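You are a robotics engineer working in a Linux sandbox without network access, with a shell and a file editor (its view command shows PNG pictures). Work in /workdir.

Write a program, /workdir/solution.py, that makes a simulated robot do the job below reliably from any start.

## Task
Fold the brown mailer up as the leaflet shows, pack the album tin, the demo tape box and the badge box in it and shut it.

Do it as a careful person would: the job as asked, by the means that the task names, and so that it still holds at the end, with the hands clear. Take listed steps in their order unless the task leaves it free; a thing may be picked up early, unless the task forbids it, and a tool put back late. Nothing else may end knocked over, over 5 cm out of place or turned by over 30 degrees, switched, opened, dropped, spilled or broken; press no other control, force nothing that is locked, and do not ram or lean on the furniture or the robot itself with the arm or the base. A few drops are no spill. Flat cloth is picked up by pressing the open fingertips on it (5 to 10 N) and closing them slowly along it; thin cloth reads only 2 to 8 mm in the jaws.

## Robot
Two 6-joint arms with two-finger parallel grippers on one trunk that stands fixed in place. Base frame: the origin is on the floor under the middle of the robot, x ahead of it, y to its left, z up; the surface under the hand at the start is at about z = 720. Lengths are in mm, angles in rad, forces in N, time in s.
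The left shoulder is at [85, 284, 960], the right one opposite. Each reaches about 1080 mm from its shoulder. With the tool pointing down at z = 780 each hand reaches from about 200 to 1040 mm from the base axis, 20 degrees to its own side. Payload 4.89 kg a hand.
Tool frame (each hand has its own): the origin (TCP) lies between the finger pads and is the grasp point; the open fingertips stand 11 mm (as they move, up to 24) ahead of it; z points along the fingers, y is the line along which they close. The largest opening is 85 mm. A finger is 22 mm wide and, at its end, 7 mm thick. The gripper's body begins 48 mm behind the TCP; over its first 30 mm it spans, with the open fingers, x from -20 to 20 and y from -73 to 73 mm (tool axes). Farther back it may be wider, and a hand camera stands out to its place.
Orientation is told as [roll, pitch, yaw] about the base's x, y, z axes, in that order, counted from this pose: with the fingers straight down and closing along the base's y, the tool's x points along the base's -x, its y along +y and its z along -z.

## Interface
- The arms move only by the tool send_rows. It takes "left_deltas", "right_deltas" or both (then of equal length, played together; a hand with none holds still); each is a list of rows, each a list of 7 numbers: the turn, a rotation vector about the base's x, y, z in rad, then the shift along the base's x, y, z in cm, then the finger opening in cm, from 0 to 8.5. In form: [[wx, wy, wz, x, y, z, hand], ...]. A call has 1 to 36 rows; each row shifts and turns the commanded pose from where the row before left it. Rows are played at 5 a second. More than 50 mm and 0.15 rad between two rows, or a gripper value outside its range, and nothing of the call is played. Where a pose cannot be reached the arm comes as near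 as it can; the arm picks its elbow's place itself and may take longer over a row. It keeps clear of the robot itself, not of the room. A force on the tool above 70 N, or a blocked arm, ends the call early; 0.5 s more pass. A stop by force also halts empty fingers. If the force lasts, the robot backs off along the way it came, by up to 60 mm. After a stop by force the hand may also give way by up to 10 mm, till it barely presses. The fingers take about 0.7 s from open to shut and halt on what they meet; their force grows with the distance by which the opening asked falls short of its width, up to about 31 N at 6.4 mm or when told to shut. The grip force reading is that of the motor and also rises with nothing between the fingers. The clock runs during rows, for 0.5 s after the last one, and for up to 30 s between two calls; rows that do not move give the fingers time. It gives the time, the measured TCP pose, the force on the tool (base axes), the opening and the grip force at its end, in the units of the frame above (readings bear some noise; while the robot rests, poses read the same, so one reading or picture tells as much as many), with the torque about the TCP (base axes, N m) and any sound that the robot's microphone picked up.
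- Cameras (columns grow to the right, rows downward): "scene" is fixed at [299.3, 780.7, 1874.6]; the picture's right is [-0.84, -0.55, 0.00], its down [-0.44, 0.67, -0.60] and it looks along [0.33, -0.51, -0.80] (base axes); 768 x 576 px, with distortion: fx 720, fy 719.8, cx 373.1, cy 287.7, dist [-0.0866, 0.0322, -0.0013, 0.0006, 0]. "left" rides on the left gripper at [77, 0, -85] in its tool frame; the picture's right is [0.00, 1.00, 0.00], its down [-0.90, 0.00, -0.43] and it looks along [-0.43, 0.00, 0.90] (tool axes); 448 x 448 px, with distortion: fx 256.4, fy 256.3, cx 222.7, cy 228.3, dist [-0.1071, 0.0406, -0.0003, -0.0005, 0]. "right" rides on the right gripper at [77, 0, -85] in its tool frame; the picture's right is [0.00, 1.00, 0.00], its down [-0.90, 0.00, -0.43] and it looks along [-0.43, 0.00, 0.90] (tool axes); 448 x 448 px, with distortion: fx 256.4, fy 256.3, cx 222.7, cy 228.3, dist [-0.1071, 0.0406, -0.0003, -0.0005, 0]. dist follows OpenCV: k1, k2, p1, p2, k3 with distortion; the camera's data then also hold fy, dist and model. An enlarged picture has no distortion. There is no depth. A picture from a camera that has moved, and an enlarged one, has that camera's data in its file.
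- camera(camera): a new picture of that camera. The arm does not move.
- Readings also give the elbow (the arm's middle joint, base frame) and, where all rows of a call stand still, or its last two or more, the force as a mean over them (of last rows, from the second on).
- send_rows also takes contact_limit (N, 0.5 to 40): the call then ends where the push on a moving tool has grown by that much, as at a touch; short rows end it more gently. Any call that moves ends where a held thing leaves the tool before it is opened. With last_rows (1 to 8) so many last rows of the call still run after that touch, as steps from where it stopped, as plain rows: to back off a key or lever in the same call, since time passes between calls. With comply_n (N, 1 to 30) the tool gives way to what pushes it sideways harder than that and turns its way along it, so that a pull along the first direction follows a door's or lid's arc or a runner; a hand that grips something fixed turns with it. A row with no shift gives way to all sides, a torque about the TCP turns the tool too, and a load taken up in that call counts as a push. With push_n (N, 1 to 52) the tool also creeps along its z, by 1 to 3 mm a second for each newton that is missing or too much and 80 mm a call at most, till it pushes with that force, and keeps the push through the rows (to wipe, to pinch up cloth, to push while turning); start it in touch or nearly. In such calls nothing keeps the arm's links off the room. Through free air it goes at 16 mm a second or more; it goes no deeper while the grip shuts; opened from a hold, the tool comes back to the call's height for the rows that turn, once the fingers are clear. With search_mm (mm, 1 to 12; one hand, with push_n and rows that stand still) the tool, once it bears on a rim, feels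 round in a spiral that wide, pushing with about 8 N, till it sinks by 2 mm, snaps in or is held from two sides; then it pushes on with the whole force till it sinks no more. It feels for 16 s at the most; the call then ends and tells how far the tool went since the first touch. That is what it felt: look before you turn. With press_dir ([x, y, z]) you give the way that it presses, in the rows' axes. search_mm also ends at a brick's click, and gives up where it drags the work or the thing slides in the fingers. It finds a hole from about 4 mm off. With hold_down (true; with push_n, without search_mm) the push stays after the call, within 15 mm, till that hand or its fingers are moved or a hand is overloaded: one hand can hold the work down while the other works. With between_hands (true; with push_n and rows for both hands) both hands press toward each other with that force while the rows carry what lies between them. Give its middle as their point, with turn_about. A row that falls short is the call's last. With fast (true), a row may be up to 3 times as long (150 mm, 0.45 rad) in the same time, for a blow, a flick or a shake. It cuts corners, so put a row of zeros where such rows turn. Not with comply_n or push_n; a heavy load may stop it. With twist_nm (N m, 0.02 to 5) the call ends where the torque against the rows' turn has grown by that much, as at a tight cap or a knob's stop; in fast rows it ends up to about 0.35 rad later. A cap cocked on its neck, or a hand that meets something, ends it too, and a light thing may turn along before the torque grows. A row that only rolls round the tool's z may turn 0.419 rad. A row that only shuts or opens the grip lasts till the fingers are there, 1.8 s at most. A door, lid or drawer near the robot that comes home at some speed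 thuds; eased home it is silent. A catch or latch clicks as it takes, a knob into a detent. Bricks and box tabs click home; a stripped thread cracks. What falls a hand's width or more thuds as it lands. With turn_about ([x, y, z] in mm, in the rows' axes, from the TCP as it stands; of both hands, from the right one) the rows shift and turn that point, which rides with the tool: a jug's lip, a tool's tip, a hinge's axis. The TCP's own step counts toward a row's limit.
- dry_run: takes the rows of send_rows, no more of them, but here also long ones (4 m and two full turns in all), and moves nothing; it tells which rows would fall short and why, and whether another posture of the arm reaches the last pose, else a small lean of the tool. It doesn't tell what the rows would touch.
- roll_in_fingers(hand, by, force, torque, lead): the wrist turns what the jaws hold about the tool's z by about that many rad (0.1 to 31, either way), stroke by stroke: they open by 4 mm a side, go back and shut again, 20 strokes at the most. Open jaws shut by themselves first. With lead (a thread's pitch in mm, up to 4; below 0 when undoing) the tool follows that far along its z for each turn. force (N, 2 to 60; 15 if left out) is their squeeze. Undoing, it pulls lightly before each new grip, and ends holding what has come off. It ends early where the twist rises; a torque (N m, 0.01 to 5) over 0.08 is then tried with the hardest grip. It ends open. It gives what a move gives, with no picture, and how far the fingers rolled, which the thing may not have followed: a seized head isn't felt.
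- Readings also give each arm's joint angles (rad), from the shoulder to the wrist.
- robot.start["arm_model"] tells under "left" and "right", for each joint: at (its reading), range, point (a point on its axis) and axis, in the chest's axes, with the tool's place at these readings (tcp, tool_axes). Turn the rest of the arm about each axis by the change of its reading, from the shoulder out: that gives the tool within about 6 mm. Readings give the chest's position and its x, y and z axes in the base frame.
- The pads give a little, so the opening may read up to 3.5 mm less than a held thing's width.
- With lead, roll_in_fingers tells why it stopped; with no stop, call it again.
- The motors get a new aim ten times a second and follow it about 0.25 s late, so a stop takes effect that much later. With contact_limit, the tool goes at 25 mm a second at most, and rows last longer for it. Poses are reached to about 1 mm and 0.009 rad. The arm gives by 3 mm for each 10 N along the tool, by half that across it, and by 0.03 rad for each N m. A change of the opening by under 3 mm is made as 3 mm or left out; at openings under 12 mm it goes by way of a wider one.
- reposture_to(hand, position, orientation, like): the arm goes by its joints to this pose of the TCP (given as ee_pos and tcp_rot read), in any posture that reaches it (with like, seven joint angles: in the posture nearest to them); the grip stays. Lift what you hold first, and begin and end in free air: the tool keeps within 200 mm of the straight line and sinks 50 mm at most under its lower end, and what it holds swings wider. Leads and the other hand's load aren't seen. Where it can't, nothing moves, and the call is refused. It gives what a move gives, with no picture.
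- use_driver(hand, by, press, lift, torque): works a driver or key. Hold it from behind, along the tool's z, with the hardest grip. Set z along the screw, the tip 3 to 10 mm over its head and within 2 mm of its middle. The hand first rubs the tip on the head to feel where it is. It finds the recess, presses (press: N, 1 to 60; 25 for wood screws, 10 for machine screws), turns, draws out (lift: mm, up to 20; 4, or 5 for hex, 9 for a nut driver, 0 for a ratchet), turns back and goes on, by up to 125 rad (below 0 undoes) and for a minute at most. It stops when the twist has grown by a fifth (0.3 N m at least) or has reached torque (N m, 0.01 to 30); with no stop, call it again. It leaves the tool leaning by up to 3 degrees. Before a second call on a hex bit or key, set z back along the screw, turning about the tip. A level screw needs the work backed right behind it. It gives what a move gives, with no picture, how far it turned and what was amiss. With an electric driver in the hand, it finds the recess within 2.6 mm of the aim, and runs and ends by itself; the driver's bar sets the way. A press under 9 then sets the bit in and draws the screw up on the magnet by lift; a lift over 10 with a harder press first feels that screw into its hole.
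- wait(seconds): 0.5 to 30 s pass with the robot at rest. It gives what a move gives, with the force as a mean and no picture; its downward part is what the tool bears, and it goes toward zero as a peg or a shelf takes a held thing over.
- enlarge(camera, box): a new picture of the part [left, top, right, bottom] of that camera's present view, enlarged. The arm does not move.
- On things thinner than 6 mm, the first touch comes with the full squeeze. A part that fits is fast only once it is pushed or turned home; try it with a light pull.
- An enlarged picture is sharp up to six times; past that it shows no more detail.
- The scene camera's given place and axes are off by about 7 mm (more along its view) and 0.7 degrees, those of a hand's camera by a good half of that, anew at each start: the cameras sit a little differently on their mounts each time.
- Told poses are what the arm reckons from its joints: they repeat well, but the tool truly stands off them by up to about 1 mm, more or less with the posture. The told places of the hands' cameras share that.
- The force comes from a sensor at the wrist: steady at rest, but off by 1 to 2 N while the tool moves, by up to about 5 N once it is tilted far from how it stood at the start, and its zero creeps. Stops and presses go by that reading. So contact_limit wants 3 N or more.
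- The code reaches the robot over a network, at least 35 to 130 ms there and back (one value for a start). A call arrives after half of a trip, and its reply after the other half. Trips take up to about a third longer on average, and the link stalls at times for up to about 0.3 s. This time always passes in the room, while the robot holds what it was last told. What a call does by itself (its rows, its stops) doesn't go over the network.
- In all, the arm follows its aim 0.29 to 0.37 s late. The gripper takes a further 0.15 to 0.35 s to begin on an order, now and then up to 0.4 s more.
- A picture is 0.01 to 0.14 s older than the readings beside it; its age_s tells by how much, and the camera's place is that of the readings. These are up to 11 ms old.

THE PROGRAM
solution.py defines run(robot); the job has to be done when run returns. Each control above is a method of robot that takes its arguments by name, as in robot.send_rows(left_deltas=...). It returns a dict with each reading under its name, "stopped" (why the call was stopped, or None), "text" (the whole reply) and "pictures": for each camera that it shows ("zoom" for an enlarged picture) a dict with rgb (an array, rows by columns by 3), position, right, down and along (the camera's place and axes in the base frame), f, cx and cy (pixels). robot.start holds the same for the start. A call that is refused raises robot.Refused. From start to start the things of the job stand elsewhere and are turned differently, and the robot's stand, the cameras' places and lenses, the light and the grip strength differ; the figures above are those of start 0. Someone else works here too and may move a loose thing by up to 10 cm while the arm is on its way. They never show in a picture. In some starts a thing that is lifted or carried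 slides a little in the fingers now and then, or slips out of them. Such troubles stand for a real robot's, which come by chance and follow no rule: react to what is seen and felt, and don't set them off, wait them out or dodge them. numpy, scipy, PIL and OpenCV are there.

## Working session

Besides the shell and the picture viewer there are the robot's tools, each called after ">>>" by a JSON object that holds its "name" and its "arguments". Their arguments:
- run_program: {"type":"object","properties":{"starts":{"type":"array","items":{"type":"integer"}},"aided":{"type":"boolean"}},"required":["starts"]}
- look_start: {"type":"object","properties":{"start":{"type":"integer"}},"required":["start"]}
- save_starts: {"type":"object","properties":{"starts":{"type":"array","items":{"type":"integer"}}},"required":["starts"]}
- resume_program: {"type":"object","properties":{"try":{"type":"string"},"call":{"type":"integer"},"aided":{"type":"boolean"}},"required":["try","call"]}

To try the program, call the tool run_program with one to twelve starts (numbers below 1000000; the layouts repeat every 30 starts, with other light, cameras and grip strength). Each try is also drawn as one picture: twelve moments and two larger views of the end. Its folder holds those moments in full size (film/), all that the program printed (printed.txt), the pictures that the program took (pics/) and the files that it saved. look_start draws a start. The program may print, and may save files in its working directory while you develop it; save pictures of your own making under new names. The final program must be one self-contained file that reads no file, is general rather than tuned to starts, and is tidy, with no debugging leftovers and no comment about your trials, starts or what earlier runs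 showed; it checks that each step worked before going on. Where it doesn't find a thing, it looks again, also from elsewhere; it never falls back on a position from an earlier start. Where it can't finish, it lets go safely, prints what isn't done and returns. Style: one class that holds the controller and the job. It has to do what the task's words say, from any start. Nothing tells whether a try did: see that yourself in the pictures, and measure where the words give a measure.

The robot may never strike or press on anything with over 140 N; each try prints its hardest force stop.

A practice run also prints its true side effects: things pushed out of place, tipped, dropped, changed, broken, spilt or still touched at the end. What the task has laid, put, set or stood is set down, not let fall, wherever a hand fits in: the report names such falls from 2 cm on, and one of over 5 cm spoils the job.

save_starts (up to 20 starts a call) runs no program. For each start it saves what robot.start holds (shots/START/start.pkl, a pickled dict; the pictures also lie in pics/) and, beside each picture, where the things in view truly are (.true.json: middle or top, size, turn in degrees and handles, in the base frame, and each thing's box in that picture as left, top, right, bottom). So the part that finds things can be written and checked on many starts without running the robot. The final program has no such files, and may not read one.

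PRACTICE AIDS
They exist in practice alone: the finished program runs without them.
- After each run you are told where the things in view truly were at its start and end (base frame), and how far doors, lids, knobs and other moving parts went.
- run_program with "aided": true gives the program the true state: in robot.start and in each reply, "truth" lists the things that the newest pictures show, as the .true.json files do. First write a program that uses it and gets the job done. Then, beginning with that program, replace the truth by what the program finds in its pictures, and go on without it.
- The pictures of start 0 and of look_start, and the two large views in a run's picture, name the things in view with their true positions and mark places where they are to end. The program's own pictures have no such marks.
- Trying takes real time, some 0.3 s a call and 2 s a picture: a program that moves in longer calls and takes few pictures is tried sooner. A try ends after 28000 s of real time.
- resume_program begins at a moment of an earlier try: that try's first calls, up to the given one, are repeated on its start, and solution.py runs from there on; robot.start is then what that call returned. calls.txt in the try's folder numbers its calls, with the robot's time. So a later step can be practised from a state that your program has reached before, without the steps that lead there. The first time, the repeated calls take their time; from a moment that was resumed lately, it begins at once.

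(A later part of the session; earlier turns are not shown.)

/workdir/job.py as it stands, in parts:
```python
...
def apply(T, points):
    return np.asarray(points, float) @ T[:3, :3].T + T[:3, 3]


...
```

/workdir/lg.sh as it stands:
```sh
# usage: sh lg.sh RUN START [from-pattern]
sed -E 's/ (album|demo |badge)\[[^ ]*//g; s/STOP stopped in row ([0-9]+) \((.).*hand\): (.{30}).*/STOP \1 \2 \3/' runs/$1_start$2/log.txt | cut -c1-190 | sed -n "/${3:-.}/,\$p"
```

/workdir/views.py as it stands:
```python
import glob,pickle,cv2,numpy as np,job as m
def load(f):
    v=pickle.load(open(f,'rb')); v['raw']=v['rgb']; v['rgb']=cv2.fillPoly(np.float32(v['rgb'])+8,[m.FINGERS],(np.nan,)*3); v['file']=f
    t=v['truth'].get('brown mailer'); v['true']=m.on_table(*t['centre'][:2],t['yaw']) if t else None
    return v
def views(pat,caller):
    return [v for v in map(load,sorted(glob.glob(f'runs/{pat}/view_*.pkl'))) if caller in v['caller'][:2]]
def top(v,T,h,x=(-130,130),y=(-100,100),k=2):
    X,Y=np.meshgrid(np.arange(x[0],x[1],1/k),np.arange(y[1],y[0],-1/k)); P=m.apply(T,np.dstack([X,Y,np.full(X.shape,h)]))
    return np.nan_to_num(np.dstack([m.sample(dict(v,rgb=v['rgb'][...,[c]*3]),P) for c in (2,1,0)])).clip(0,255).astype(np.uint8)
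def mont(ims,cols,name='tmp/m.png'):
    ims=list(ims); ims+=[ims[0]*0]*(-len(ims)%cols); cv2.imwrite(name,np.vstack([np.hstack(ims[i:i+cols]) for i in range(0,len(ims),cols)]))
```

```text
truly, parts that move: brown mailer left wall top turns from 90 (shut) to 0 (open) degrees: 0 at the start, -0.2 to 99.4 on the way, 89 at the end; brown mailer left outer wall turns from 90 (shut) to 0 (open) degrees: 0 at the start, -0.7 to 90.3 on the way, 89.6 at the end; brown mailer left inner wall turns from 90 (shut) to 0 (open) degrees: 0 at the start, -0.2 to 108.6 on the way, 90.4 at the end; brown mailer left back ear turns from 90 (shut) to 0 (open) degrees: 0 at the start, -2.1 to 172 on the way, 89.6 at the end; brown mailer left front ear turns from 90 (shut) to 0 (open) degrees: -0 at the start, -78.8 to 171.4 on the way, 89.5 at the end; brown mailer left lid wing turns from 90 (shut) to 0 (open) degrees: 0 at the start, -1 to 1.3 on the way, -0 at the end; brown mailer back wall turns from 90 (shut) to 0 (open) degrees: -0 at the start, -0.3 to 136.7 on the way, 89.9 at the end; brown mailer front wall turns from 90 (shut) to 0 (open) degrees: 0 at the start, 0 to 161.7 on the way, 89.2 at the end
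drop (115, 0)
Stopped: the album tin is not to be seen. Not done: packing, the lid's flap and wings, shutting the lid.

start 62: the program ran to its end; ended at 323 s after 135 calls; force stops 0; side effects: none; picture: runs/055_start62/film.png
truly, at the start (base frame, mm): brown mailer middle [718.0, 122.0, 721.0], turned -77.0 degrees; album tin middle [668.0, -172.0, 728.0], turned 34.0 degrees; brown mailer inside top [722.0, 123.0, 723.0], turned -77.0 degrees; demo tape box middle [915.0, -23.0, 728.0], turned 175.0 degrees; badge box middle [886.0, -139.0, 728.0], turned 17.0 degrees; brown mailer left front ear middle [598.0, 216.0, 721.0], turned to -0.0 degrees (shut 90.0, open 0.0); brown mailer left wall top middle [681.0, 288.0, 721.0], turned to 0.0 degrees (shut 90.0, open 0.0); brown mailer left inner wall middle [672.0, 326.0, 721.0], turned to 0.0 degrees (shut 90.0, open 0.0); brown mailer left outer wall middle [690.0, 249.0, 721.0], turned to 0.0 degrees (shut 90.0, open 0.0); red-dot key middle [728.0, -255.0, 730.0], turned -87.0 degrees; brown mailer front wall middle [622.0, 101.0, 721.0], turned to 0.0 degrees (shut 90.0, open 0.0); black-dot key middle [723.0, -320.0, 730.0], turned -92.0 degrees; brown mailer left back ear middle [787.0, 258.0, 721.0], turned to 0.0 degrees (shut 90.0, open 0.0); sharp key middle [693.0, -400.0, 736.0], turned -87.0 degrees; brown mailer right inner wall middle [763.0, -82.0, 721.0], turned to 0.0 degrees (shut 90.0, open 0.0); brown mailer right front ear middle [649.0, -14.0, 721.0], turned to -0.0 degrees (shut 90.0, open 0.0)
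truly, at the end (base frame, mm): brown mailer middle [668.0, 250.0, 722.0], turned -90.0 degrees; album tin middle [668.0, -172.0, 728.0], turned 34.0 degrees; brown mailer inside top [672.0, 250.0, 723.0], turned -90.0 degrees; demo tape box middle [915.0, -23.0, 728.0], turned 175.0 degrees; badge box middle [886.0, -139.0, 728.0], turned 17.0 degrees; brown mailer back wall middle [766.0, 250.0, 722.0], turned to 0.0 degrees (shut 90.0, open 0.0); brown mailer right back ear middle [765.0, 133.0, 722.0], turned to 0.0 degrees (shut 90.0, open 0.0); brown mailer lid middle [862.0, 251.0, 722.0], turned to -0.0 degrees (shut 90.0, open 0.0); brown mailer right outer wall middle [668.0, 120.0, 722.0], turned to 0.0 degrees (shut 90.0, open 0.0); brown mailer left back ear middle [764.0, 368.0, 722.0], turned to 0.0 degrees (shut 90.0, open 0.0); brown mailer right lid wing middle [863.0, 141.0, 722.0], turned to 0.0 degrees (shut 90.0, open 0.0); brown mailer right wall top middle [668.0, 80.0, 722.0], turned to -0.0 degrees (shut 90.0, open 0.0); brown mailer left lid wing middle [862.0, 360.0, 722.0], turned to 0.0 degrees (shut 90.0, open 0.0); brown mailer left outer wall middle [667.0, 380.0, 722.0], turned to 0.0 degrees (shut 90.0, open 0.0); brown mailer front wall middle [570.0, 250.0, 721.0], turned to -0.0 degrees (shut 90.0, open 0.0); brown mailer right front ear middle [571.0, 132.0, 721.0], turned to 0.0 degrees (shut 90.0, open 0.0)
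truly, parts that move: brown mailer left front ear turns from 90 (shut) to 0 (open) degrees: -0 at the start, -0 to -0 on the way, 0 at the end; brown mailer left wall top turns from 90 (shut) to 0 (open) degrees: 0 at the start, 0 to 0 on the way, 0 at the end; brown mailer left inner wall turns from 90 (shut) to 0 (open) degrees: 0 at the start, 0 to 0 on the way, 0 at the end; brown mailer left outer wall turns from 90 (shut) to 0 (open) degrees: 0 at the start, 0 to 0 on the way, 0 at the end; brown mailer front wall turns from 90 (shut) to 0 (open) degrees: 0 at the start, -0.1 to 0 on the way, -0 at the end; brown mailer left back ear turns from 90 (shut) to 0 (open) degrees: 0 at the start, 0 to 0 on the way, 0 at the end; brown mailer right inner wall turns from 90 (shut) to 0 (open) degrees: 0 at the start, 0 to 0 on the way, -0 at the end; brown mailer right front ear turns from 90 (shut) to 0 (open) degrees: -0 at the start, -0 to -0 on the way, 0 at the end
drop (92, 0)
Stopped: the blank does not come to the table's edge. Not done: laying the blank ready, the front and back walls, the side walls, packing, the lid's flap and wings, shutting the lid.

start 63: the program ran to its end; ended at 338 s after 167 calls; force stops 0; side effects: band album was dropped, not set down; album tin was let fall 9 cm into its place; picture: runs/055_start63/film.png
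truly, at the start (base frame, mm): brown mailer middle [693.0, 250.0, 721.0], turned -86.0 degrees; album tin middle [687.0, -98.0, 728.0], turned 117.0 degrees; brown mailer inside top [697.0, 250.0, 723.0], turned -86.0 degrees; demo tape box middle [878.0, -47.0, 728.0], turned -122.0 degrees; badge box middle [793.0, -59.0, 728.0], turned -85.0 degrees; brown mailer left front ear middle [588.0, 360.0, 721.0], turned to -0.0 degrees (shut 90.0, open 0.0); brown mailer left wall top middle [680.0, 419.0, 721.0], turned to 0.0 degrees (shut 90.0, open 0.0); brown mailer left outer wall middle [683.0, 380.0, 721.0], turned to 0.0 degrees (shut 90.0, open 0.0); brown mailer left inner wall middle [677.0, 458.0, 721.0], turned to 0.0 degrees (shut 90.0, open 0.0); brown mailer front wall middle [596.0, 242.0, 721.0], turned to 0.0 degrees (shut 90.0, open 0.0); brown mailer left back ear middle [780.0, 375.0, 721.0], turned to 0.0 degrees (shut 90.0, open 0.0); red-dot key middle [678.0, -255.0, 730.0], turned -87.0 degrees; brown mailer back wall middle [791.0, 258.0, 721.0], turned to -0.0 degrees (shut 90.0, open 0.0); brown mailer right inner wall middle [710.0, 41.0, 721.0], turned to 0.0 degrees (shut 90.0, open 0.0); black-dot key middle [673.0, -320.0, 730.0], turned -92.0 degrees; brown mailer right front ear middle [606.0, 125.0, 721.0], turned to -0.0 degrees (shut 90.0, open 0.0)
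truly, at the end (base frame, mm): brown mailer middle [643.0, 250.0, 721.0], turned -90.0 degrees; album tin middle [638.0, 209.0, 731.0], turned 180.0 degrees; brown mailer inside top [647.0, 250.0, 723.0], turned -90.0 degrees; demo tape box middle [878.0, -47.0, 728.0], turned -122.0 degrees; badge box middle [793.0, -59.0, 728.0], turned -85.0 degrees; brown mailer right wall top middle [643.0, 160.0, 795.0], turned to 86.6 degrees (shut 90.0, open 0.0); brown mailer right lid wing middle [718.0, 141.0, 853.0], turned to -1.2 degrees (shut 90.0, open 0.0); brown mailer lid middle [717.0, 250.0, 853.0], turned to -10.9 degrees (shut 90.0, open 0.0); brown mailer right inner wall middle [643.0, 163.0, 759.0], turned to 92.9 degrees (shut 90.0, open 0.0); brown mailer right outer wall middle [643.0, 156.0, 758.0], turned to 89.6 degrees (shut 90.0, open 0.0); brown mailer right front ear middle [609.0, 160.0, 757.0], turned to 89.5 degrees (shut 90.0, open 0.0); brown mailer right back ear middle [677.0, 160.0, 757.0], turned to 89.5 degrees (shut 90.0, open 0.0); brown mailer tuck flap middle [736.0, 250.0, 944.0], turned to 0.0 degrees (shut 90.0, open 0.0); brown mailer front wall middle [581.0, 250.0, 758.0], turned to 89.0 degrees (shut 90.0, open 0.0); brown mailer back wall middle [705.0, 250.0, 758.0], turned to 89.3 degrees (shut 90.0, open 0.0); brown mailer left wall top middle [643.0, 340.0, 795.0], turned to 88.3 degrees (shut 90.0, open 0.0)
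truly, parts that move: brown mailer left front ear turns from 90 (shut) to 0 (open) degrees: -0 at the start, -78.8 to 168 on the way, 89.5 at the end; brown mailer left wall top turns from 90 (shut) to 0 (open) degrees: 0 at the start, 0 to 99.5 on the way, 88.3 at the end; brown mailer left outer wall turns from 90 (shut) to 0 (open) degrees: 0 at the start, 0 to 90.3 on the way, 89.6 at the end; brown mailer left inner wall turns from 90 (shut) to 0 (open) degrees: 0 at the start, 0 to 109.9 on the way, 91.1 at the end; brown mailer front wall turns from 90 (shut) to 0 (open) degrees: 0 at the start, 0 to 161.8 on the way, 89 at the end; brown mailer left back ear turns from 90 (shut) to 0 (open) degrees: 0 at the start, -1.1 to 172 on the way, 89.5 at the end; brown mailer back wall turns from 90 (shut) to 0 (open) degrees: -0 at the start, -0 to 135.3 on the way, 89.3 at the end; brown mailer right inner wall turns from 90 (shut) to 0 (open) degrees: 0 at the start, 0 to 102.1 on the way, 92.9 at the end
drop (72, 0)
Stopped: the left arm does not get where it should. Not done: packing, the lid's flap and wings, shutting the lid.
The right hand may not be clear: the right arm does not get where it should.

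start 65: the program ran to its end; ended at 350 s after 165 calls; force stops 0; side effects: band album was dropped, not set down; album tin was let fall 10 cm into its place; picture: runs/055_start65/film.png
truly, at the start (base frame, mm): brown mailer middle [655.0, 257.0, 721.0], turned -76.0 degrees; album tin middle [661.0, -116.0, 728.0], turned -106.0 degrees; brown mailer inside top [659.0, 258.0, 723.0], turned -76.0 degrees; demo tape box middle [912.0, -58.0, 728.0], turned 14.0 degrees; badge box middle [881.0, 108.0, 728.0], turned 65.0 degrees; red-dot key middle [678.0, -205.0, 730.0], turned -87.0 degrees; brown mailer left back ear middle [719.0, 395.0, 721.0], turned to 0.0 degrees (shut 90.0, open 0.0); brown mailer left outer wall middle [622.0, 383.0, 721.0], turned to 0.0 degrees (shut 90.0, open 0.0); brown mailer left wall top middle [612.0, 422.0, 721.0], turned to 0.0 degrees (shut 90.0, open 0.0); black-dot key middle [673.0, -270.0, 730.0], turned -92.0 degrees; brown mailer back wall middle [750.0, 282.0, 721.0], turned to -0.0 degrees (shut 90.0, open 0.0); brown mailer left inner wall middle [603.0, 460.0, 721.0], turned to 0.0 degrees (shut 90.0, open 0.0); sharp key middle [643.0, -350.0, 736.0], turned -87.0 degrees; brown mailer left lid wing middle [816.0, 412.0, 721.0], turned to 0.0 degrees (shut 90.0, open 0.0); brown mailer left front ear middle [532.0, 347.0, 721.0], turned to -0.0 degrees (shut 90.0, open 0.0); brown mailer lid middle [843.0, 306.0, 721.0], turned to -0.0 degrees (shut 90.0, open 0.0)
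truly, at the end (base frame, mm): brown mailer middle [646.0, 252.0, 721.0], turned -90.0 degrees; album tin middle [643.0, 208.0, 731.0], turned -176.0 degrees; brown mailer inside top [650.0, 252.0, 723.0], turned -90.0 degrees; demo tape box middle [912.0, -58.0, 728.0], turned 14.0 degrees; badge box middle [881.0, 108.0, 728.0], turned 65.0 degrees; brown mailer tuck flap middle [739.0, 252.0, 944.0], turned to 0.0 degrees (shut 90.0, open 0.0); brown mailer lid middle [719.0, 252.0, 853.0], turned to -12.6 degrees (shut 90.0, open 0.0); brown mailer right lid wing middle [720.0, 142.0, 853.0], turned to -1.2 degrees (shut 90.0, open 0.0); brown mailer right wall top middle [646.0, 162.0, 795.0], turned to 85.6 degrees (shut 90.0, open 0.0); brown mailer left lid wing middle [719.0, 361.0, 853.0], turned to -0.1 degrees (shut 90.0, open 0.0); brown mailer right inner wall middle [646.0, 165.0, 759.0], turned to 93.8 degrees (shut 90.0, open 0.0); brown mailer right outer wall middle [646.0, 158.0, 758.0], turned to 89.6 degrees (shut 90.0, open 0.0); brown mailer right front ear middle [612.0, 162.0, 757.0], turned to 89.5 degrees (shut 90.0, open 0.0); brown mailer front wall middle [584.0, 252.0, 758.0], turned to 89.2 degrees (shut 90.0, open 0.0); brown mailer back wall middle [707.0, 252.0, 758.0], turned to 90.4 degrees (shut 90.0, open 0.0); brown mailer left wall top middle [646.0, 342.0, 795.0], turned to 88.9 degrees (shut 90.0, open 0.0)
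truly, parts that move: brown mailer left back ear turns from 90 (shut) to 0 (open) degrees: 0 at the start, -3.2 to 169.5 on the way, 89.6 at the end; brown mailer left outer wall turns from 90 (shut) to 0 (open) degrees: 0 at the start, 0 to 90.3 on the way, 89.6 at the end; brown mailer left wall top turns from 90 (shut) to 0 (open) degrees: 0 at the start, 0 to 99.4 on the way, 88.9 at the end; brown mailer back wall turns from 90 (shut) to 0 (open) degrees: -0 at the start, -0 to 138.1 on the way, 90.4 at the end; brown mailer left inner wall turns from 90 (shut) to 0 (open) degrees: 0 at the start, 0 to 106.5 on the way, 90.5 at the end; brown mailer left lid wing turns from 90 (shut) to 0 (open) degrees: 0 at the start, -0.7 to 0.5 on the way, -0.1 at the end; brown mailer left front ear turns from 90 (shut) to 0 (open) degrees: -0 at the start, -78.8 to 172 on the way, 89.5 at the end; brown mailer lid turns from 90 (shut) to 0 (open) degrees: -0 at the start, -39.6 to -0 on the way, -12.6 at the end
drop (45, 0)
Stopped: the left arm does not get where it should. Not done: packing, the lid's flap and wings, shutting the lid.
The left hand may not be clear: the left arm does not get where it should.

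start 68: the program ran to its end; ended at 390 s after 183 calls; force stops 0; side effects: band tape was dropped, not set down; demo tape box was let fall 9 cm into its place; picture: runs/055_start68/film.png
truly, at the start (base frame, mm): brown mailer middle [710.0, 242.0, 721.0], turned -106.0 degrees; album tin middle [749.0, -30.0, 728.0], turned -119.0 degrees; brown mailer inside top [714.0, 241.0, 723.0], turned -106.0 degrees; demo tape box middle [858.0, -44.0, 728.0], turned -73.0 degrees; badge box middle [797.0, -165.0, 728.0], turned -12.0 degrees; red-dot key middle [728.0, -255.0, 730.0], turned -87.0 degrees; black-dot key middle [723.0, -320.0, 730.0], turned -92.0 degrees; brown mailer front wall middle [616.0, 269.0, 721.0], turned to 0.0 degrees (shut 90.0, open 0.0); sharp key middle [693.0, -400.0, 736.0], turned -87.0 degrees; brown mailer right front ear middle [585.0, 155.0, 721.0], turned to -0.0 degrees (shut 90.0, open 0.0); brown mailer left front ear middle [649.0, 381.0, 721.0], turned to -0.0 degrees (shut 90.0, open 0.0); brown mailer right inner wall middle [653.0, 41.0, 721.0], turned to 0.0 degrees (shut 90.0, open 0.0); sharp key middle [693.0, -450.0, 736.0], turned -92.0 degrees; brown mailer right outer wall middle [674.0, 117.0, 721.0], turned to 0.0 degrees (shut 90.0, open 0.0); brown mailer left outer wall middle [746.0, 367.0, 721.0], turned to 0.0 degrees (shut 90.0, open 0.0); brown mailer right wall top middle [664.0, 79.0, 721.0], turned to 0.0 degrees (shut 90.0, open 0.0)
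truly, at the end (base frame, mm): brown mailer middle [682.0, 215.0, 721.0], turned -90.0 degrees; album tin middle [684.0, 216.0, 731.0], turned -180.0 degrees; brown mailer inside top [686.0, 215.0, 723.0], turned -90.0 degrees; demo tape box middle [676.0, 178.0, 742.0], turned 0.0 degrees; badge box middle [797.0, -165.0, 728.0], turned -12.0 degrees; brown mailer tuck flap middle [775.0, 216.0, 944.0], turned to 0.1 degrees (shut 90.0, open 0.0); brown mailer right lid wing middle [757.0, 106.0, 853.0], turned to -1.3 degrees (shut 90.0, open 0.0); brown mailer lid middle [756.0, 216.0, 853.0], turned to -11.9 degrees (shut 90.0, open 0.0); brown mailer right wall top middle [682.0, 125.0, 795.0], turned to 85.8 degrees (shut 90.0, open 0.0); brown mailer right inner wall middle [682.0, 129.0, 759.0], turned to 93.6 degrees (shut 90.0, open 0.0); brown mailer right outer wall middle [682.0, 122.0, 758.0], turned to 89.6 degrees (shut 90.0, open 0.0); brown mailer right front ear middle [648.0, 125.0, 757.0], turned to 89.5 degrees (shut 90.0, open 0.0); brown mailer right back ear middle [716.0, 125.0, 757.0], turned to 89.6 degrees (shut 90.0, open 0.0); brown mailer left lid wing middle [756.0, 325.0, 853.0], turned to -0.0 degrees (shut 90.0, open 0.0); brown mailer front wall middle [620.0, 215.0, 758.0], turned to 89.2 degrees (shut 90.0, open 0.0); brown mailer back wall middle [743.0, 216.0, 758.0], turned to 89.9 degrees (shut 90.0, open 0.0)
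truly, parts that move: brown mailer front wall turns from 90 (shut) to 0 (open) degrees: 0 at the start, 0 to 161.9 on the way, 89.2 at the end; brown mailer right front ear turns from 90 (shut) to 0 (open) degrees: -0 at the start, -78.8 to 171.6 on the way, 89.5 at the end; brown mailer left front ear turns from 90 (shut) to 0 (open) degrees: -0 at the start, -78.8 to 172 on the way, 89.5 at the end; brown mailer right inner wall turns from 90 (shut) to 0 (open) degrees: 0 at the start, 0 to 111.3 on the way, 93.6 at the end; brown mailer right outer wall turns from 90 (shut) to 0 (open) degrees: 0 at the start, -0.4 to 90.3 on the way, 89.6 at the end; brown mailer left outer wall turns from 90 (shut) to 0 (open) degrees: 0 at the start, 0 to 90.3 on the way, 89.6 at the end; brown mailer right wall top turns from 90 (shut) to 0 (open) degrees: 0 at the start, 0 to 99.4 on the way, 85.8 at the end; brown mailer back wall turns from 90 (shut) to 0 (open) degrees: -0 at the start, -0.1 to 136.4 on the way, 89.9 at the end
drop (72, 1)
Stopped: the left arm does not get where it should. Not done: packing, the lid's flap and wings, shutting the lid.
The left hand may not be clear: the left arm does not get where it should.

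start 69: the program ran to its end; ended at 463 s after 212 calls; force stops 0; side effects: band badges was dropped, not set down; badge box was let fall 7 cm into its place; picture: runs/055_start69/film.png
truly, at the start (base frame, mm): brown mailer middle [730.0, 238.0, 721.0], turned -70.0 degrees; album tin middle [683.0, -76.0, 728.0], turned -163.0 degrees; brown mailer inside top [734.0, 239.0, 723.0], turned -70.0 degrees; demo tape box middle [841.0, -129.0, 728.0], turned -11.0 degrees; badge box middle [620.0, -199.0, 728.0], turned -103.0 degrees; brown mailer left front ear middle [599.0, 314.0, 721.0], turned to -0.0 degrees (shut 90.0, open 0.0); brown mailer left wall top middle [671.0, 397.0, 721.0], turned to 0.0 degrees (shut 90.0, open 0.0); brown mailer left inner wall middle [658.0, 434.0, 721.0], turned to 0.0 degrees (shut 90.0, open 0.0); brown mailer left outer wall middle [685.0, 360.0, 721.0], turned to 0.0 degrees (shut 90.0, open 0.0); red-dot key middle [678.0, -305.0, 730.0], turned -87.0 degrees; brown mailer front wall middle [638.0, 204.0, 721.0], turned to 0.0 degrees (shut 90.0, open 0.0); brown mailer left back ear middle [780.0, 381.0, 721.0], turned to 0.0 degrees (shut 90.0, open 0.0); black-dot key middle [673.0, -370.0, 730.0], turned -92.0 degrees; trackball ball middle [839.0, -233.0, 744.0], turned 13.0 degrees; odds dish middle [839.0, -233.0, 729.0], turned 24.0 degrees; brown mailer back wall middle [822.0, 272.0, 721.0], turned to -0.0 degrees (shut 90.0, open 0.0)
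truly, at the end (base frame, mm): brown mailer middle [645.0, 248.0, 721.0], turned -90.0 degrees; album tin middle [647.0, 249.0, 731.0], turned 179.0 degrees; brown mailer inside top [649.0, 248.0, 723.0], turned -90.0 degrees; demo tape box middle [651.0, 249.0, 747.0], turned -1.0 degrees; badge box middle [648.0, 249.0, 763.0], turned 169.0 degrees; brown mailer tuck flap middle [739.0, 248.0, 944.0], turned to 0.0 degrees (shut 90.0, open 0.0); brown mailer lid middle [720.0, 248.0, 853.0], turned to -11.2 degrees (shut 90.0, open 0.0); brown mailer left lid wing middle [720.0, 358.0, 853.0], turned to 0.1 degrees (shut 90.0, open 0.0); brown mailer right lid wing middle [720.0, 139.0, 853.0], turned to -1.3 degrees (shut 90.0, open 0.0); brown mailer left wall top middle [645.0, 338.0, 795.0], turned to 88.9 degrees (shut 90.0, open 0.0); brown mailer right wall top middle [645.0, 158.0, 795.0], turned to 86.2 degrees (shut 90.0, open 0.0); brown mailer back wall middle [707.0, 248.0, 758.0], turned to 89.2 degrees (shut 90.0, open 0.0); brown mailer front wall middle [583.0, 248.0, 758.0], turned to 89.1 degrees (shut 90.0, open 0.0); brown mailer left inner wall middle [645.0, 335.0, 759.0], turned to 90.5 degrees (shut 90.0, open 0.0); brown mailer right inner wall middle [645.0, 162.0, 759.0], turned to 93.2 degrees (shut 90.0, open 0.0); brown mailer left outer wall middle [645.0, 342.0, 758.0], turned to 89.6 degrees (shut 90.0, open 0.0)
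truly, parts that move: brown mailer left front ear turns from 90 (shut) to 0 (open) degrees: -0 at the start, -78.9 to 170.8 on the way, 89.5 at the end; brown mailer left wall top turns from 90 (shut) to 0 (open) degrees: 0 at the start, 0 to 99.6 on the way, 88.9 at the end; brown mailer left inner wall turns from 90 (shut) to 0 (open) degrees: 0 at the start, 0 to 106.4 on the way, 90.5 at the end; brown mailer left outer wall turns from 90 (shut) to 0 (open) degrees: 0 at the start, 0 to 90.3 on the way, 89.6 at the end; brown mailer front wall turns from 90 (shut) to 0 (open) degrees: 0 at the start, 0 to 162 on the way, 89.1 at the end; brown mailer left back ear turns from 90 (shut) to 0 (open) degrees: 0 at the start, -1.4 to 171.7 on the way, 89.5 at the end; brown mailer back wall turns from 90 (shut) to 0 (open) degrees: -0 at the start, -0 to 136 on the way, 89.2 at the end; brown mailer right outer wall turns from 90 (shut) to 0 (open) degrees: 0 at the start, 0 to 90.3 on the way, 89.6 at the end
drop (0, 2)
Stopped: the left arm does not get where it should. Not done: packing, the lid's flap and wings, shutting the lid.
The left hand may not be clear: the left arm does not get where it should.

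start 70: the program ran to its end; ended at 447 s after 207 calls; force stops 0; side effects: band badges was dropped, not set down; badge box was let fall 8 cm into its place; picture: runs/055_start70/film.png
truly, at the start (base frame, mm): brown mailer middle [708.0, 174.0, 721.0], turned -68.0 degrees; album tin middle [595.0, -204.0, 728.0], turned -19.0 degrees; brown mailer inside top [712.0, 175.0, 723.0], turned -68.0 degrees; demo tape box middle [703.0, -158.0, 728.0], turned -100.0 degrees; badge box middle [796.0, -238.0, 728.0], turned -170.0 degrees; brown mailer front wall middle [617.0, 138.0, 721.0], turned to 0.0 degrees (shut 90.0, open 0.0); red-dot key middle [628.0, -305.0, 730.0], turned -87.0 degrees; brown mailer left front ear middle [575.0, 248.0, 721.0], turned to -0.0 degrees (shut 90.0, open 0.0); black-dot key middle [623.0, -370.0, 730.0], turned -92.0 degrees; brown mailer left outer wall middle [660.0, 295.0, 721.0], turned to -0.0 degrees (shut 90.0, open 0.0); brown mailer right front ear middle [661.0, 29.0, 721.0], turned to -0.0 degrees (shut 90.0, open 0.0); sharp key middle [593.0, -450.0, 736.0], turned -87.0 degrees; brown mailer left wall top middle [646.0, 332.0, 721.0], turned to 0.0 degrees (shut 90.0, open 0.0); brown mailer left inner wall middle [631.0, 368.0, 721.0], turned to 0.0 degrees (shut 90.0, open 0.0); purple-dot key middle [798.0, -305.0, 730.0], turned -88.0 degrees; brown mailer right outer wall middle [756.0, 53.0, 721.0], turned to 0.0 degrees (shut 90.0, open 0.0)
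truly, at the end (base frame, mm): brown mailer middle [593.0, 255.0, 721.0], turned -90.0 degrees; album tin middle [595.0, 255.0, 731.0], turned 1.0 degrees; brown mailer inside top [597.0, 255.0, 723.0], turned -90.0 degrees; demo tape box middle [597.0, 256.0, 747.0], turned -179.0 degrees; badge box middle [592.0, 205.0, 731.0], turned -179.0 degrees; brown mailer tuck flap middle [688.0, 255.0, 943.0], turned to 0.0 degrees (shut 90.0, open 0.0); brown mailer lid middle [668.0, 255.0, 853.0], turned to -13.3 degrees (shut 90.0, open 0.0); brown mailer right lid wing middle [669.0, 146.0, 853.0], turned to -1.3 degrees (shut 90.0, open 0.0); brown mailer right wall top middle [594.0, 165.0, 795.0], turned to 87.5 degrees (shut 90.0, open 0.0); brown mailer right inner wall middle [594.0, 169.0, 759.0], turned to 92.0 degrees (shut 90.0, open 0.0); brown mailer right outer wall middle [594.0, 162.0, 758.0], turned to 89.6 degrees (shut 90.0, open 0.0); brown mailer left lid wing middle [668.0, 365.0, 853.0], turned to -0.5 degrees (shut 90.0, open 0.0); brown mailer right front ear middle [559.0, 165.0, 757.0], turned to 89.5 degrees (shut 90.0, open 0.0); brown mailer back wall middle [655.0, 255.0, 758.0], turned to 90.5 degrees (shut 90.0, open 0.0); brown mailer front wall middle [532.0, 255.0, 758.0], turned to 89.3 degrees (shut 90.0, open 0.0); brown mailer left wall top middle [593.0, 345.0, 795.0], turned to 88.9 degrees (shut 90.0, open 0.0)
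truly, parts that move: brown mailer front wall turns from 90 (shut) to 0 (open) degrees: 0 at the start, 0 to 161.9 on the way, 89.3 at the end; brown mailer left front ear turns from 90 (shut) to 0 (open) degrees: -0 at the start, -78.8 to 171 on the way, 89.5 at the end; brown mailer left outer wall turns from 90 (shut) to 0 (open) degrees: -0 at the start, -0 to 90.3 on the way, 89.6 at the end; brown mailer right front ear turns from 90 (shut) to 0 (open) degrees: -0 at the start, -78.8 to 171.9 on the way, 89.5 at the end; brown mailer left wall top turns from 90 (shut) to 0 (open) degrees: 0 at the start, 0 to 99.3 on the way, 88.9 at the end; brown mailer left inner wall turns from 90 (shut) to 0 (open) degrees: 0 at the start, 0 to 108.2 on the way, 90.6 at the end; brown mailer right outer wall turns from 90 (shut) to 0 (open) degrees: 0 at the start, -0.7 to 90.3 on the way, 89.6 at the end; brown mailer back wall turns from 90 (shut) to 0 (open) degrees: 0 at the start, -0.1 to 137.4 on the way, 90.5 at the end
drop (50, 2)
Stopped: the left arm does not get where it should. Not done: packing, the lid's flap and wings, shutting the lid.
The left hand may not be clear: the left arm does not get where it should.

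start 73: the program ran to its end; ended at 674 s after 310 calls; force stops 0; side effects: none; picture: runs/055_start73/film.png
truly, at the start (base frame, mm): brown mailer middle [719.0, 216.0, 721.0], turned -92.0 degrees; album tin middle [687.0, -126.0, 728.0], turned 71.0 degrees; brown mailer inside top [723.0, 215.0, 723.0], turned -92.0 degrees; demo tape box middle [845.0, -101.0, 728.0], turned -6.0 degrees; badge box middle [880.0, -11.0, 728.0], turned -176.0 degrees; brown mailer left front ear middle [625.0, 336.0, 721.0], turned to -0.0 degrees (shut 90.0, open 0.0); brown mailer left outer wall middle [722.0, 346.0, 721.0], turned to 0.0 degrees (shut 90.0, open 0.0); brown mailer front wall middle [621.0, 218.0, 721.0], turned to 0.0 degrees (shut 90.0, open 0.0); brown mailer left wall top middle [723.0, 385.0, 721.0], turned to 0.0 degrees (shut 90.0, open 0.0); brown mailer left inner wall middle [724.0, 425.0, 721.0], turned to 0.0 degrees (shut 90.0, open 0.0); brown mailer left back ear middle [818.0, 331.0, 721.0], turned to 0.0 degrees (shut 90.0, open 0.0); brown mailer back wall middle [817.0, 213.0, 721.0], turned to -0.0 degrees (shut 90.0, open 0.0); brown mailer right front ear middle [619.0, 101.0, 721.0], turned to -0.0 degrees (shut 90.0, open 0.0); brown mailer right outer wall middle [715.0, 86.0, 721.0], turned to 0.0 degrees (shut 90.0, open 0.0); red-dot key middle [728.0, -255.0, 730.0], turned -87.0 degrees; brown mailer right back ear middle [812.0, 95.0, 721.0], turned to 0.0 degrees (shut 90.0, open 0.0)
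truly, at the end (base frame, mm): brown mailer right wall top middle [698.0, 127.0, 795.0], turned to 86.2 degrees (shut 90.0, open 0.0); brown mailer right front ear middle [663.0, 129.0, 757.0], turned to 89.5 degrees (shut 90.0, open 0.0); brown mailer right outer wall middle [697.0, 124.0, 758.0], turned to 89.6 degrees (shut 90.0, open 0.0); brown mailer right lid wing middle [699.0, 135.0, 766.0], turned to 90.3 degrees (shut 90.0, open 0.0); brown mailer right inner wall middle [698.0, 131.0, 759.0], turned to 93.2 degrees (shut 90.0, open 0.0); brown mailer lid middle [703.0, 217.0, 793.0], turned to 90.4 degrees (shut 90.0, open 0.0); brown mailer left wall top middle [708.0, 307.0, 795.0], turned to 89.7 degrees (shut 90.0, open 0.0); brown mailer back wall middle [763.0, 214.0, 758.0], turned to 90.9 degrees (shut 90.0, open 0.0); brown mailer left lid wing middle [708.0, 299.0, 766.0], turned to 90.0 degrees (shut 90.0, open 0.0); brown mailer left inner wall middle [707.0, 303.0, 759.0], turned to 89.7 degrees (shut 90.0, open 0.0); brown mailer tuck flap middle [644.0, 220.0, 759.0], turned to 89.2 degrees (shut 90.0, open 0.0); brown mailer front wall middle [641.0, 220.0, 758.0], turned to 89.3 degrees (shut 90.0, open 0.0); brown mailer left outer wall middle [708.0, 310.0, 758.0], turned to 89.6 degrees (shut 90.0, open 0.0); red-dot key middle [728.0, -255.0, 730.0], turned -87.0 degrees; black-dot key middle [723.0, -320.0, 730.0], turned -92.0 degrees; purple-dot key middle [898.0, -255.0, 730.0], turned -88.0 degrees
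truly, parts that move: brown mailer left front ear turns from 90 (shut) to 0 (open) degrees: -0 at the start, -78.9 to 169.7 on the way, 89.5 at the end; brown mailer left outer wall turns from 90 (shut) to 0 (open) degrees: 0 at the start, 0 to 90.3 on the way, 89.6 at the end; brown mailer front wall turns from 90 (shut) to 0 (open) degrees: 0 at the start, -0.1 to 161.8 on the way, 89.3 at the end; brown mailer left wall top turns from 90 (shut) to 0 (open) degrees: 0 at the start, 0 to 99.2 on the way, 89.7 at the end; brown mailer left inner wall turns from 90 (shut) to 0 (open) degrees: 0 at the start, 0 to 109.1 on the way, 89.7 at the end; brown mailer left back ear turns from 90 (shut) to 0 (open) degrees: 0 at the start, -1.7 to 172 on the way, 89.6 at the end; brown mailer back wall turns from 90 (shut) to 0 (open) degrees: -0 at the start, -0 to 136.8 on the way, 90.9 at the end; brown mailer right front ear turns from 90 (shut) to 0 (open) degrees: -0 at the start, -78.9 to 170.4 on the way, 89.5 at the end
drop (150, 1)
The mailer is folded, packed and shut.
```

```bash
cd /workdir; sh lg.sh 055 62 | head -50 | cut -c1-170; echo; sh lg.sh 055 63 DROPPED | head -8 | cut -c1-200; sh lg.sh 055 61 DROPPED | cut -c1-170; python3 - <<'E'
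import views,cv2,numpy as np
V=views.views('055_start61','survey')[1:]
for v in V: print(v['file'][-7:],v['place'].round())
views.mont([v['raw'][...,::-1] for v in V][:8],4)
E
```

```text
   see #3 [715. 121.] [385]/[434] err[-0.3,3.5] 0.6
   see #15 [718. 124.] [249, 317, 250, 248, 325]/[338, 452, 354, 310, 366] [ 0.5  0.5 -1.7  3.3 -0.8  0.4  0.5  1.1 -2.1  6.   3.  -5. ] err[2.3,-0.4] 2.5
   STOP 11 r the force on the tool changed 
#20 edge 598 t57 M[2,-0,1],-77,0
   see #23 [718. 124.] [302]/[452] err[2.2,-0.8] 2.5
   see #27 [717. 123.] [83, 71]/[144, 150] err[1.3,0.3] 1.2
#29 caged t76 LF[-0,-0,4] Lerr2 RF[1,-2,4] M[2,-1,1],-77,0
#30 slid t84 LF[2,-3,8] Lerr2 M[-133,-27,2],-90,0
   see #34 [668. 253.] [304]/[448] err[2.9,-0.5] 1.9
#38 pressed t105 LF[-1,-6,20] M[3,-0,1],-90,0
   see #39 [674. 248.] [141]/[171] err[-1.4,-7.4] 1.9
   see #43 [668. 253.] [334]/[451] err[2.8,-0.7] 1.9
#47 pressed t125 LF[-1,-6,20] M[3,-1,1],-90,0
   see #48 [675. 249.] [142]/[169] err[-0.9,-7.6] 1.9
   see #52 [668. 253.] [316]/[450] err[3.0,-0.7] 1.8
#56 pressed t146 LF[2,-5,19] M[3,-1,1],-90,0
   see #57 [675. 249.] [149]/[171] err[-1.1,-7.7] 1.9
   see #61 [668. 253.] [319]/[450] err[3.0,-0.7] 1.9
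#65 pressed t167 LF[-1,-6,20] M[3,-1,1],-90,0
   see #66 [675. 249.] [136]/[172] err[-1.2,-7.6] 1.9
   see #70 [668. 253.] [302]/[452] err[2.9,-0.9] 1.8
#74 pressed t188 LF[-0,-6,20] M[3,-1,1],-90,0
   see #75 [675. 248.] [150]/[169] err[-1.3,-7.8] 1.9
   see #79 [668. 253.] [303]/[450] err[3.0,-1.0] 1.9
#83 pressed t209 LF[-0,-6,20] M[3,-1,1],-90,0
   see #84 [675. 249.] [153]/[169] err[-1.2,-7.8] 1.9
   see #88 [668. 253.] [322]/[451] err[2.7,-0.1] 1.8
#92 pressed t229 LF[-1,-6,20] M[3,-0,1],-90,0
   see #93 [675. 249.] [144]/[169] err[-1.2,-7.0] 1.9
   see #97 [668. 253.] [310]/[450] err[2.7,-0.2] 1.8
#101 pressed t250 LF[-0,-6,20] M[3,-0,1],-90,0
   see #102 [675. 249.] [143]/[168] err[-1.3,-6.9] 1.8
   see #106 [668. 253.] [305]/[450] err[2.7,-0.2] 1.8
#110 pressed t271 LF[-1,-5,20] M[3,-0,1],-90,0
   see #111 [675. 249.] [149]/[171] err[-1.3,-7.2] 1.9
   see #115 [668. 253.] [301]/[450] err[2.8,0.0] 1.8
#119 pressed t292 LF[-1,-6,20] M[3,0,1],-90,0
   see #120 [675. 249.] [143]/[170] err[-1.2,-7.2] 1.9
   see #124 [668. 253.] [325]/[450] err[2.8,-0.2] 1.8
#128 pressed t313 LF[-2,-4,20] M[3,-0,1],-90,0
   see #129 [675. 248.] [146]/[170] err[-1.3,-7.3] 1.9

#151 DROPPED album tin at 72 t322 M[0,1,1],-90,0 lid=-11 F=89
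   | left hand out of reach, approached as far as the arm can: row 10 (row 10: the arm would meet the other arm; short by 12.0 mm and 0.0 rad)
   | left hand out of reach, approached as far as the arm can: row 1 (row 1: the arm would meet the other arm; short by 43.0 mm and 0.0 rad)
   | left hand out of reach, approached as far as the arm can: row 1 (row 1: the arm would meet the other arm; short by 43.0 mm and 0.0 rad)
   | left hand out of reach, approached as far as the arm can: row 1 (row 1: the arm would meet the other arm; short by 43.0 mm and 0.0 rad)
   | left hand out of reach, approached as far as the arm can: row 1 (row 1: the arm would meet the other arm; short by 43.0 mm and 0.0 rad)
   | left hand out of reach, approached as far as the arm can: row 1 (row 1: the arm would meet the other arm; short by 30.0 mm and 0.0 rad)
   | right hand out of reach, approached as far as the arm can: row 1 (row 1: the arm would meet the other arm; short by 18.0 mm and 0.0 rad)
#162 DROPPED album tin at 115 t373 M[2,0,1],-90,0 F=89
   see #164 [652. 244.] [251]/[324] err[1.3,0.1] 1.3
   item #167 album tin None
   see #172 [652. 245.] [307]/[324] err[1.6,0.2] 1.2
174.pkl [ 509. -314. 1112.]
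176.pkl [ 549. -406. 1112.]
178.pkl [ 643. -118. 1112.]
180.pkl [ 682. -209. 1112.]
182.pkl [ 745.  -77. 1106.]
184.pkl [ 783. -166. 1106.]
186.pkl [ 602. -298. 1112.]
188.pkl [ 643. -389. 1112.]
190.pkl [ 651.   78. 1109.]
192.pkl [ 698.   -5. 1110.]
```

View /workdir/runs/055_start61/film.png

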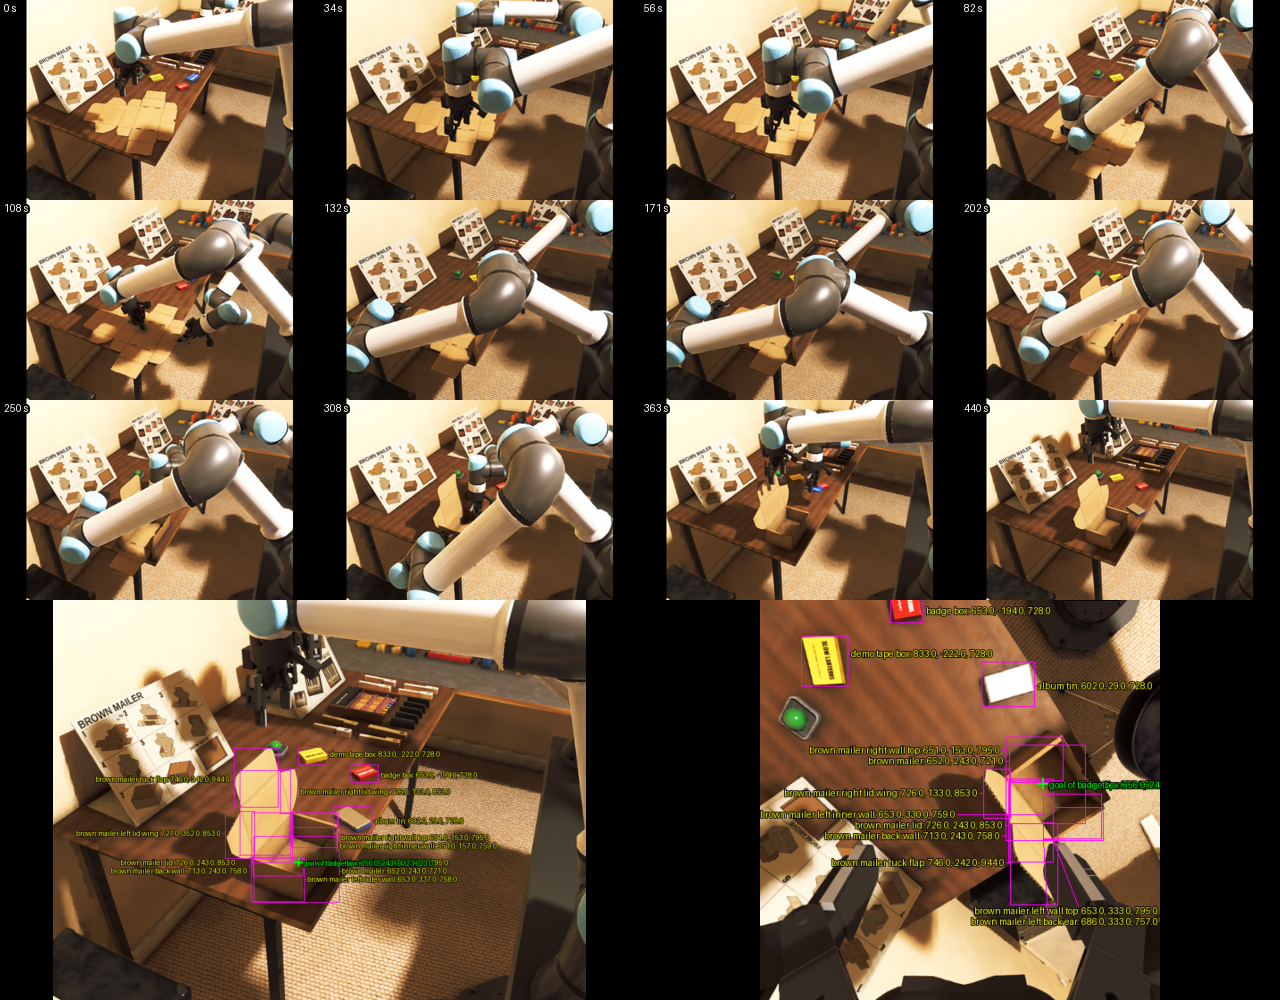

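```bash
cd /workdir && python3 - <<'E'
import views,cv2,numpy as np,job as m,pickle,glob
def draw(v,model,T,col):
    im=v['im']; q=(m.apply(T,model[:,0])-v['place'])@v['axes'].T; xy=q[:,:2]/q[:,2:]; r2=(xy**2).sum(1,keepdims=True)
    p=xy*(1+v['dist'][0]*r2+v['dist'][1]*r2**2)*v['f']+(v['cx'],v['cy'])
    for u in p[r2[:,0]<2]: cv2.circle(im,tuple(np.int32(u.round())),0,col,-1)
V=[views.load(f) for f in sorted(glob.glob('runs/055_start62/view_*.pkl'))[:6]]
for v in V:
    v['im']=v['raw'][...,::-1].copy(); draw(v,m.BLANK,v['true'],(0,255,0)); print(v['file'][-7:],v['caller'],v['place'].round())
W=views.views('055_start61','survey')
views.mont([v['im'] for v in V]+[W[k]['raw'][...,::-1] for k in (3,9)],4)
E
```

```text
003.pkl ['look_from', 'find_blank', 'lay_out', 'run'] [ 660.  200. 1119.]
005.pkl ['look_from', 'calibrate', 'lay_out', 'run'] [ 780.  221. 1021.]
007.pkl ['look_from', 'calibrate', 'lay_out', 'run'] [ 644.  131. 1119.]
009.pkl ['look_from', 'calibrate', 'lay_out', 'run'] [ 765.   33. 1050.]
012.pkl ['look_from', 'calibrate', 'lay_out', 'run'] [672. 108. 990.]
014.pkl ['look_from', 'calibrate', 'lay_out', 'run'] [ 764.   18. 1048.]
```

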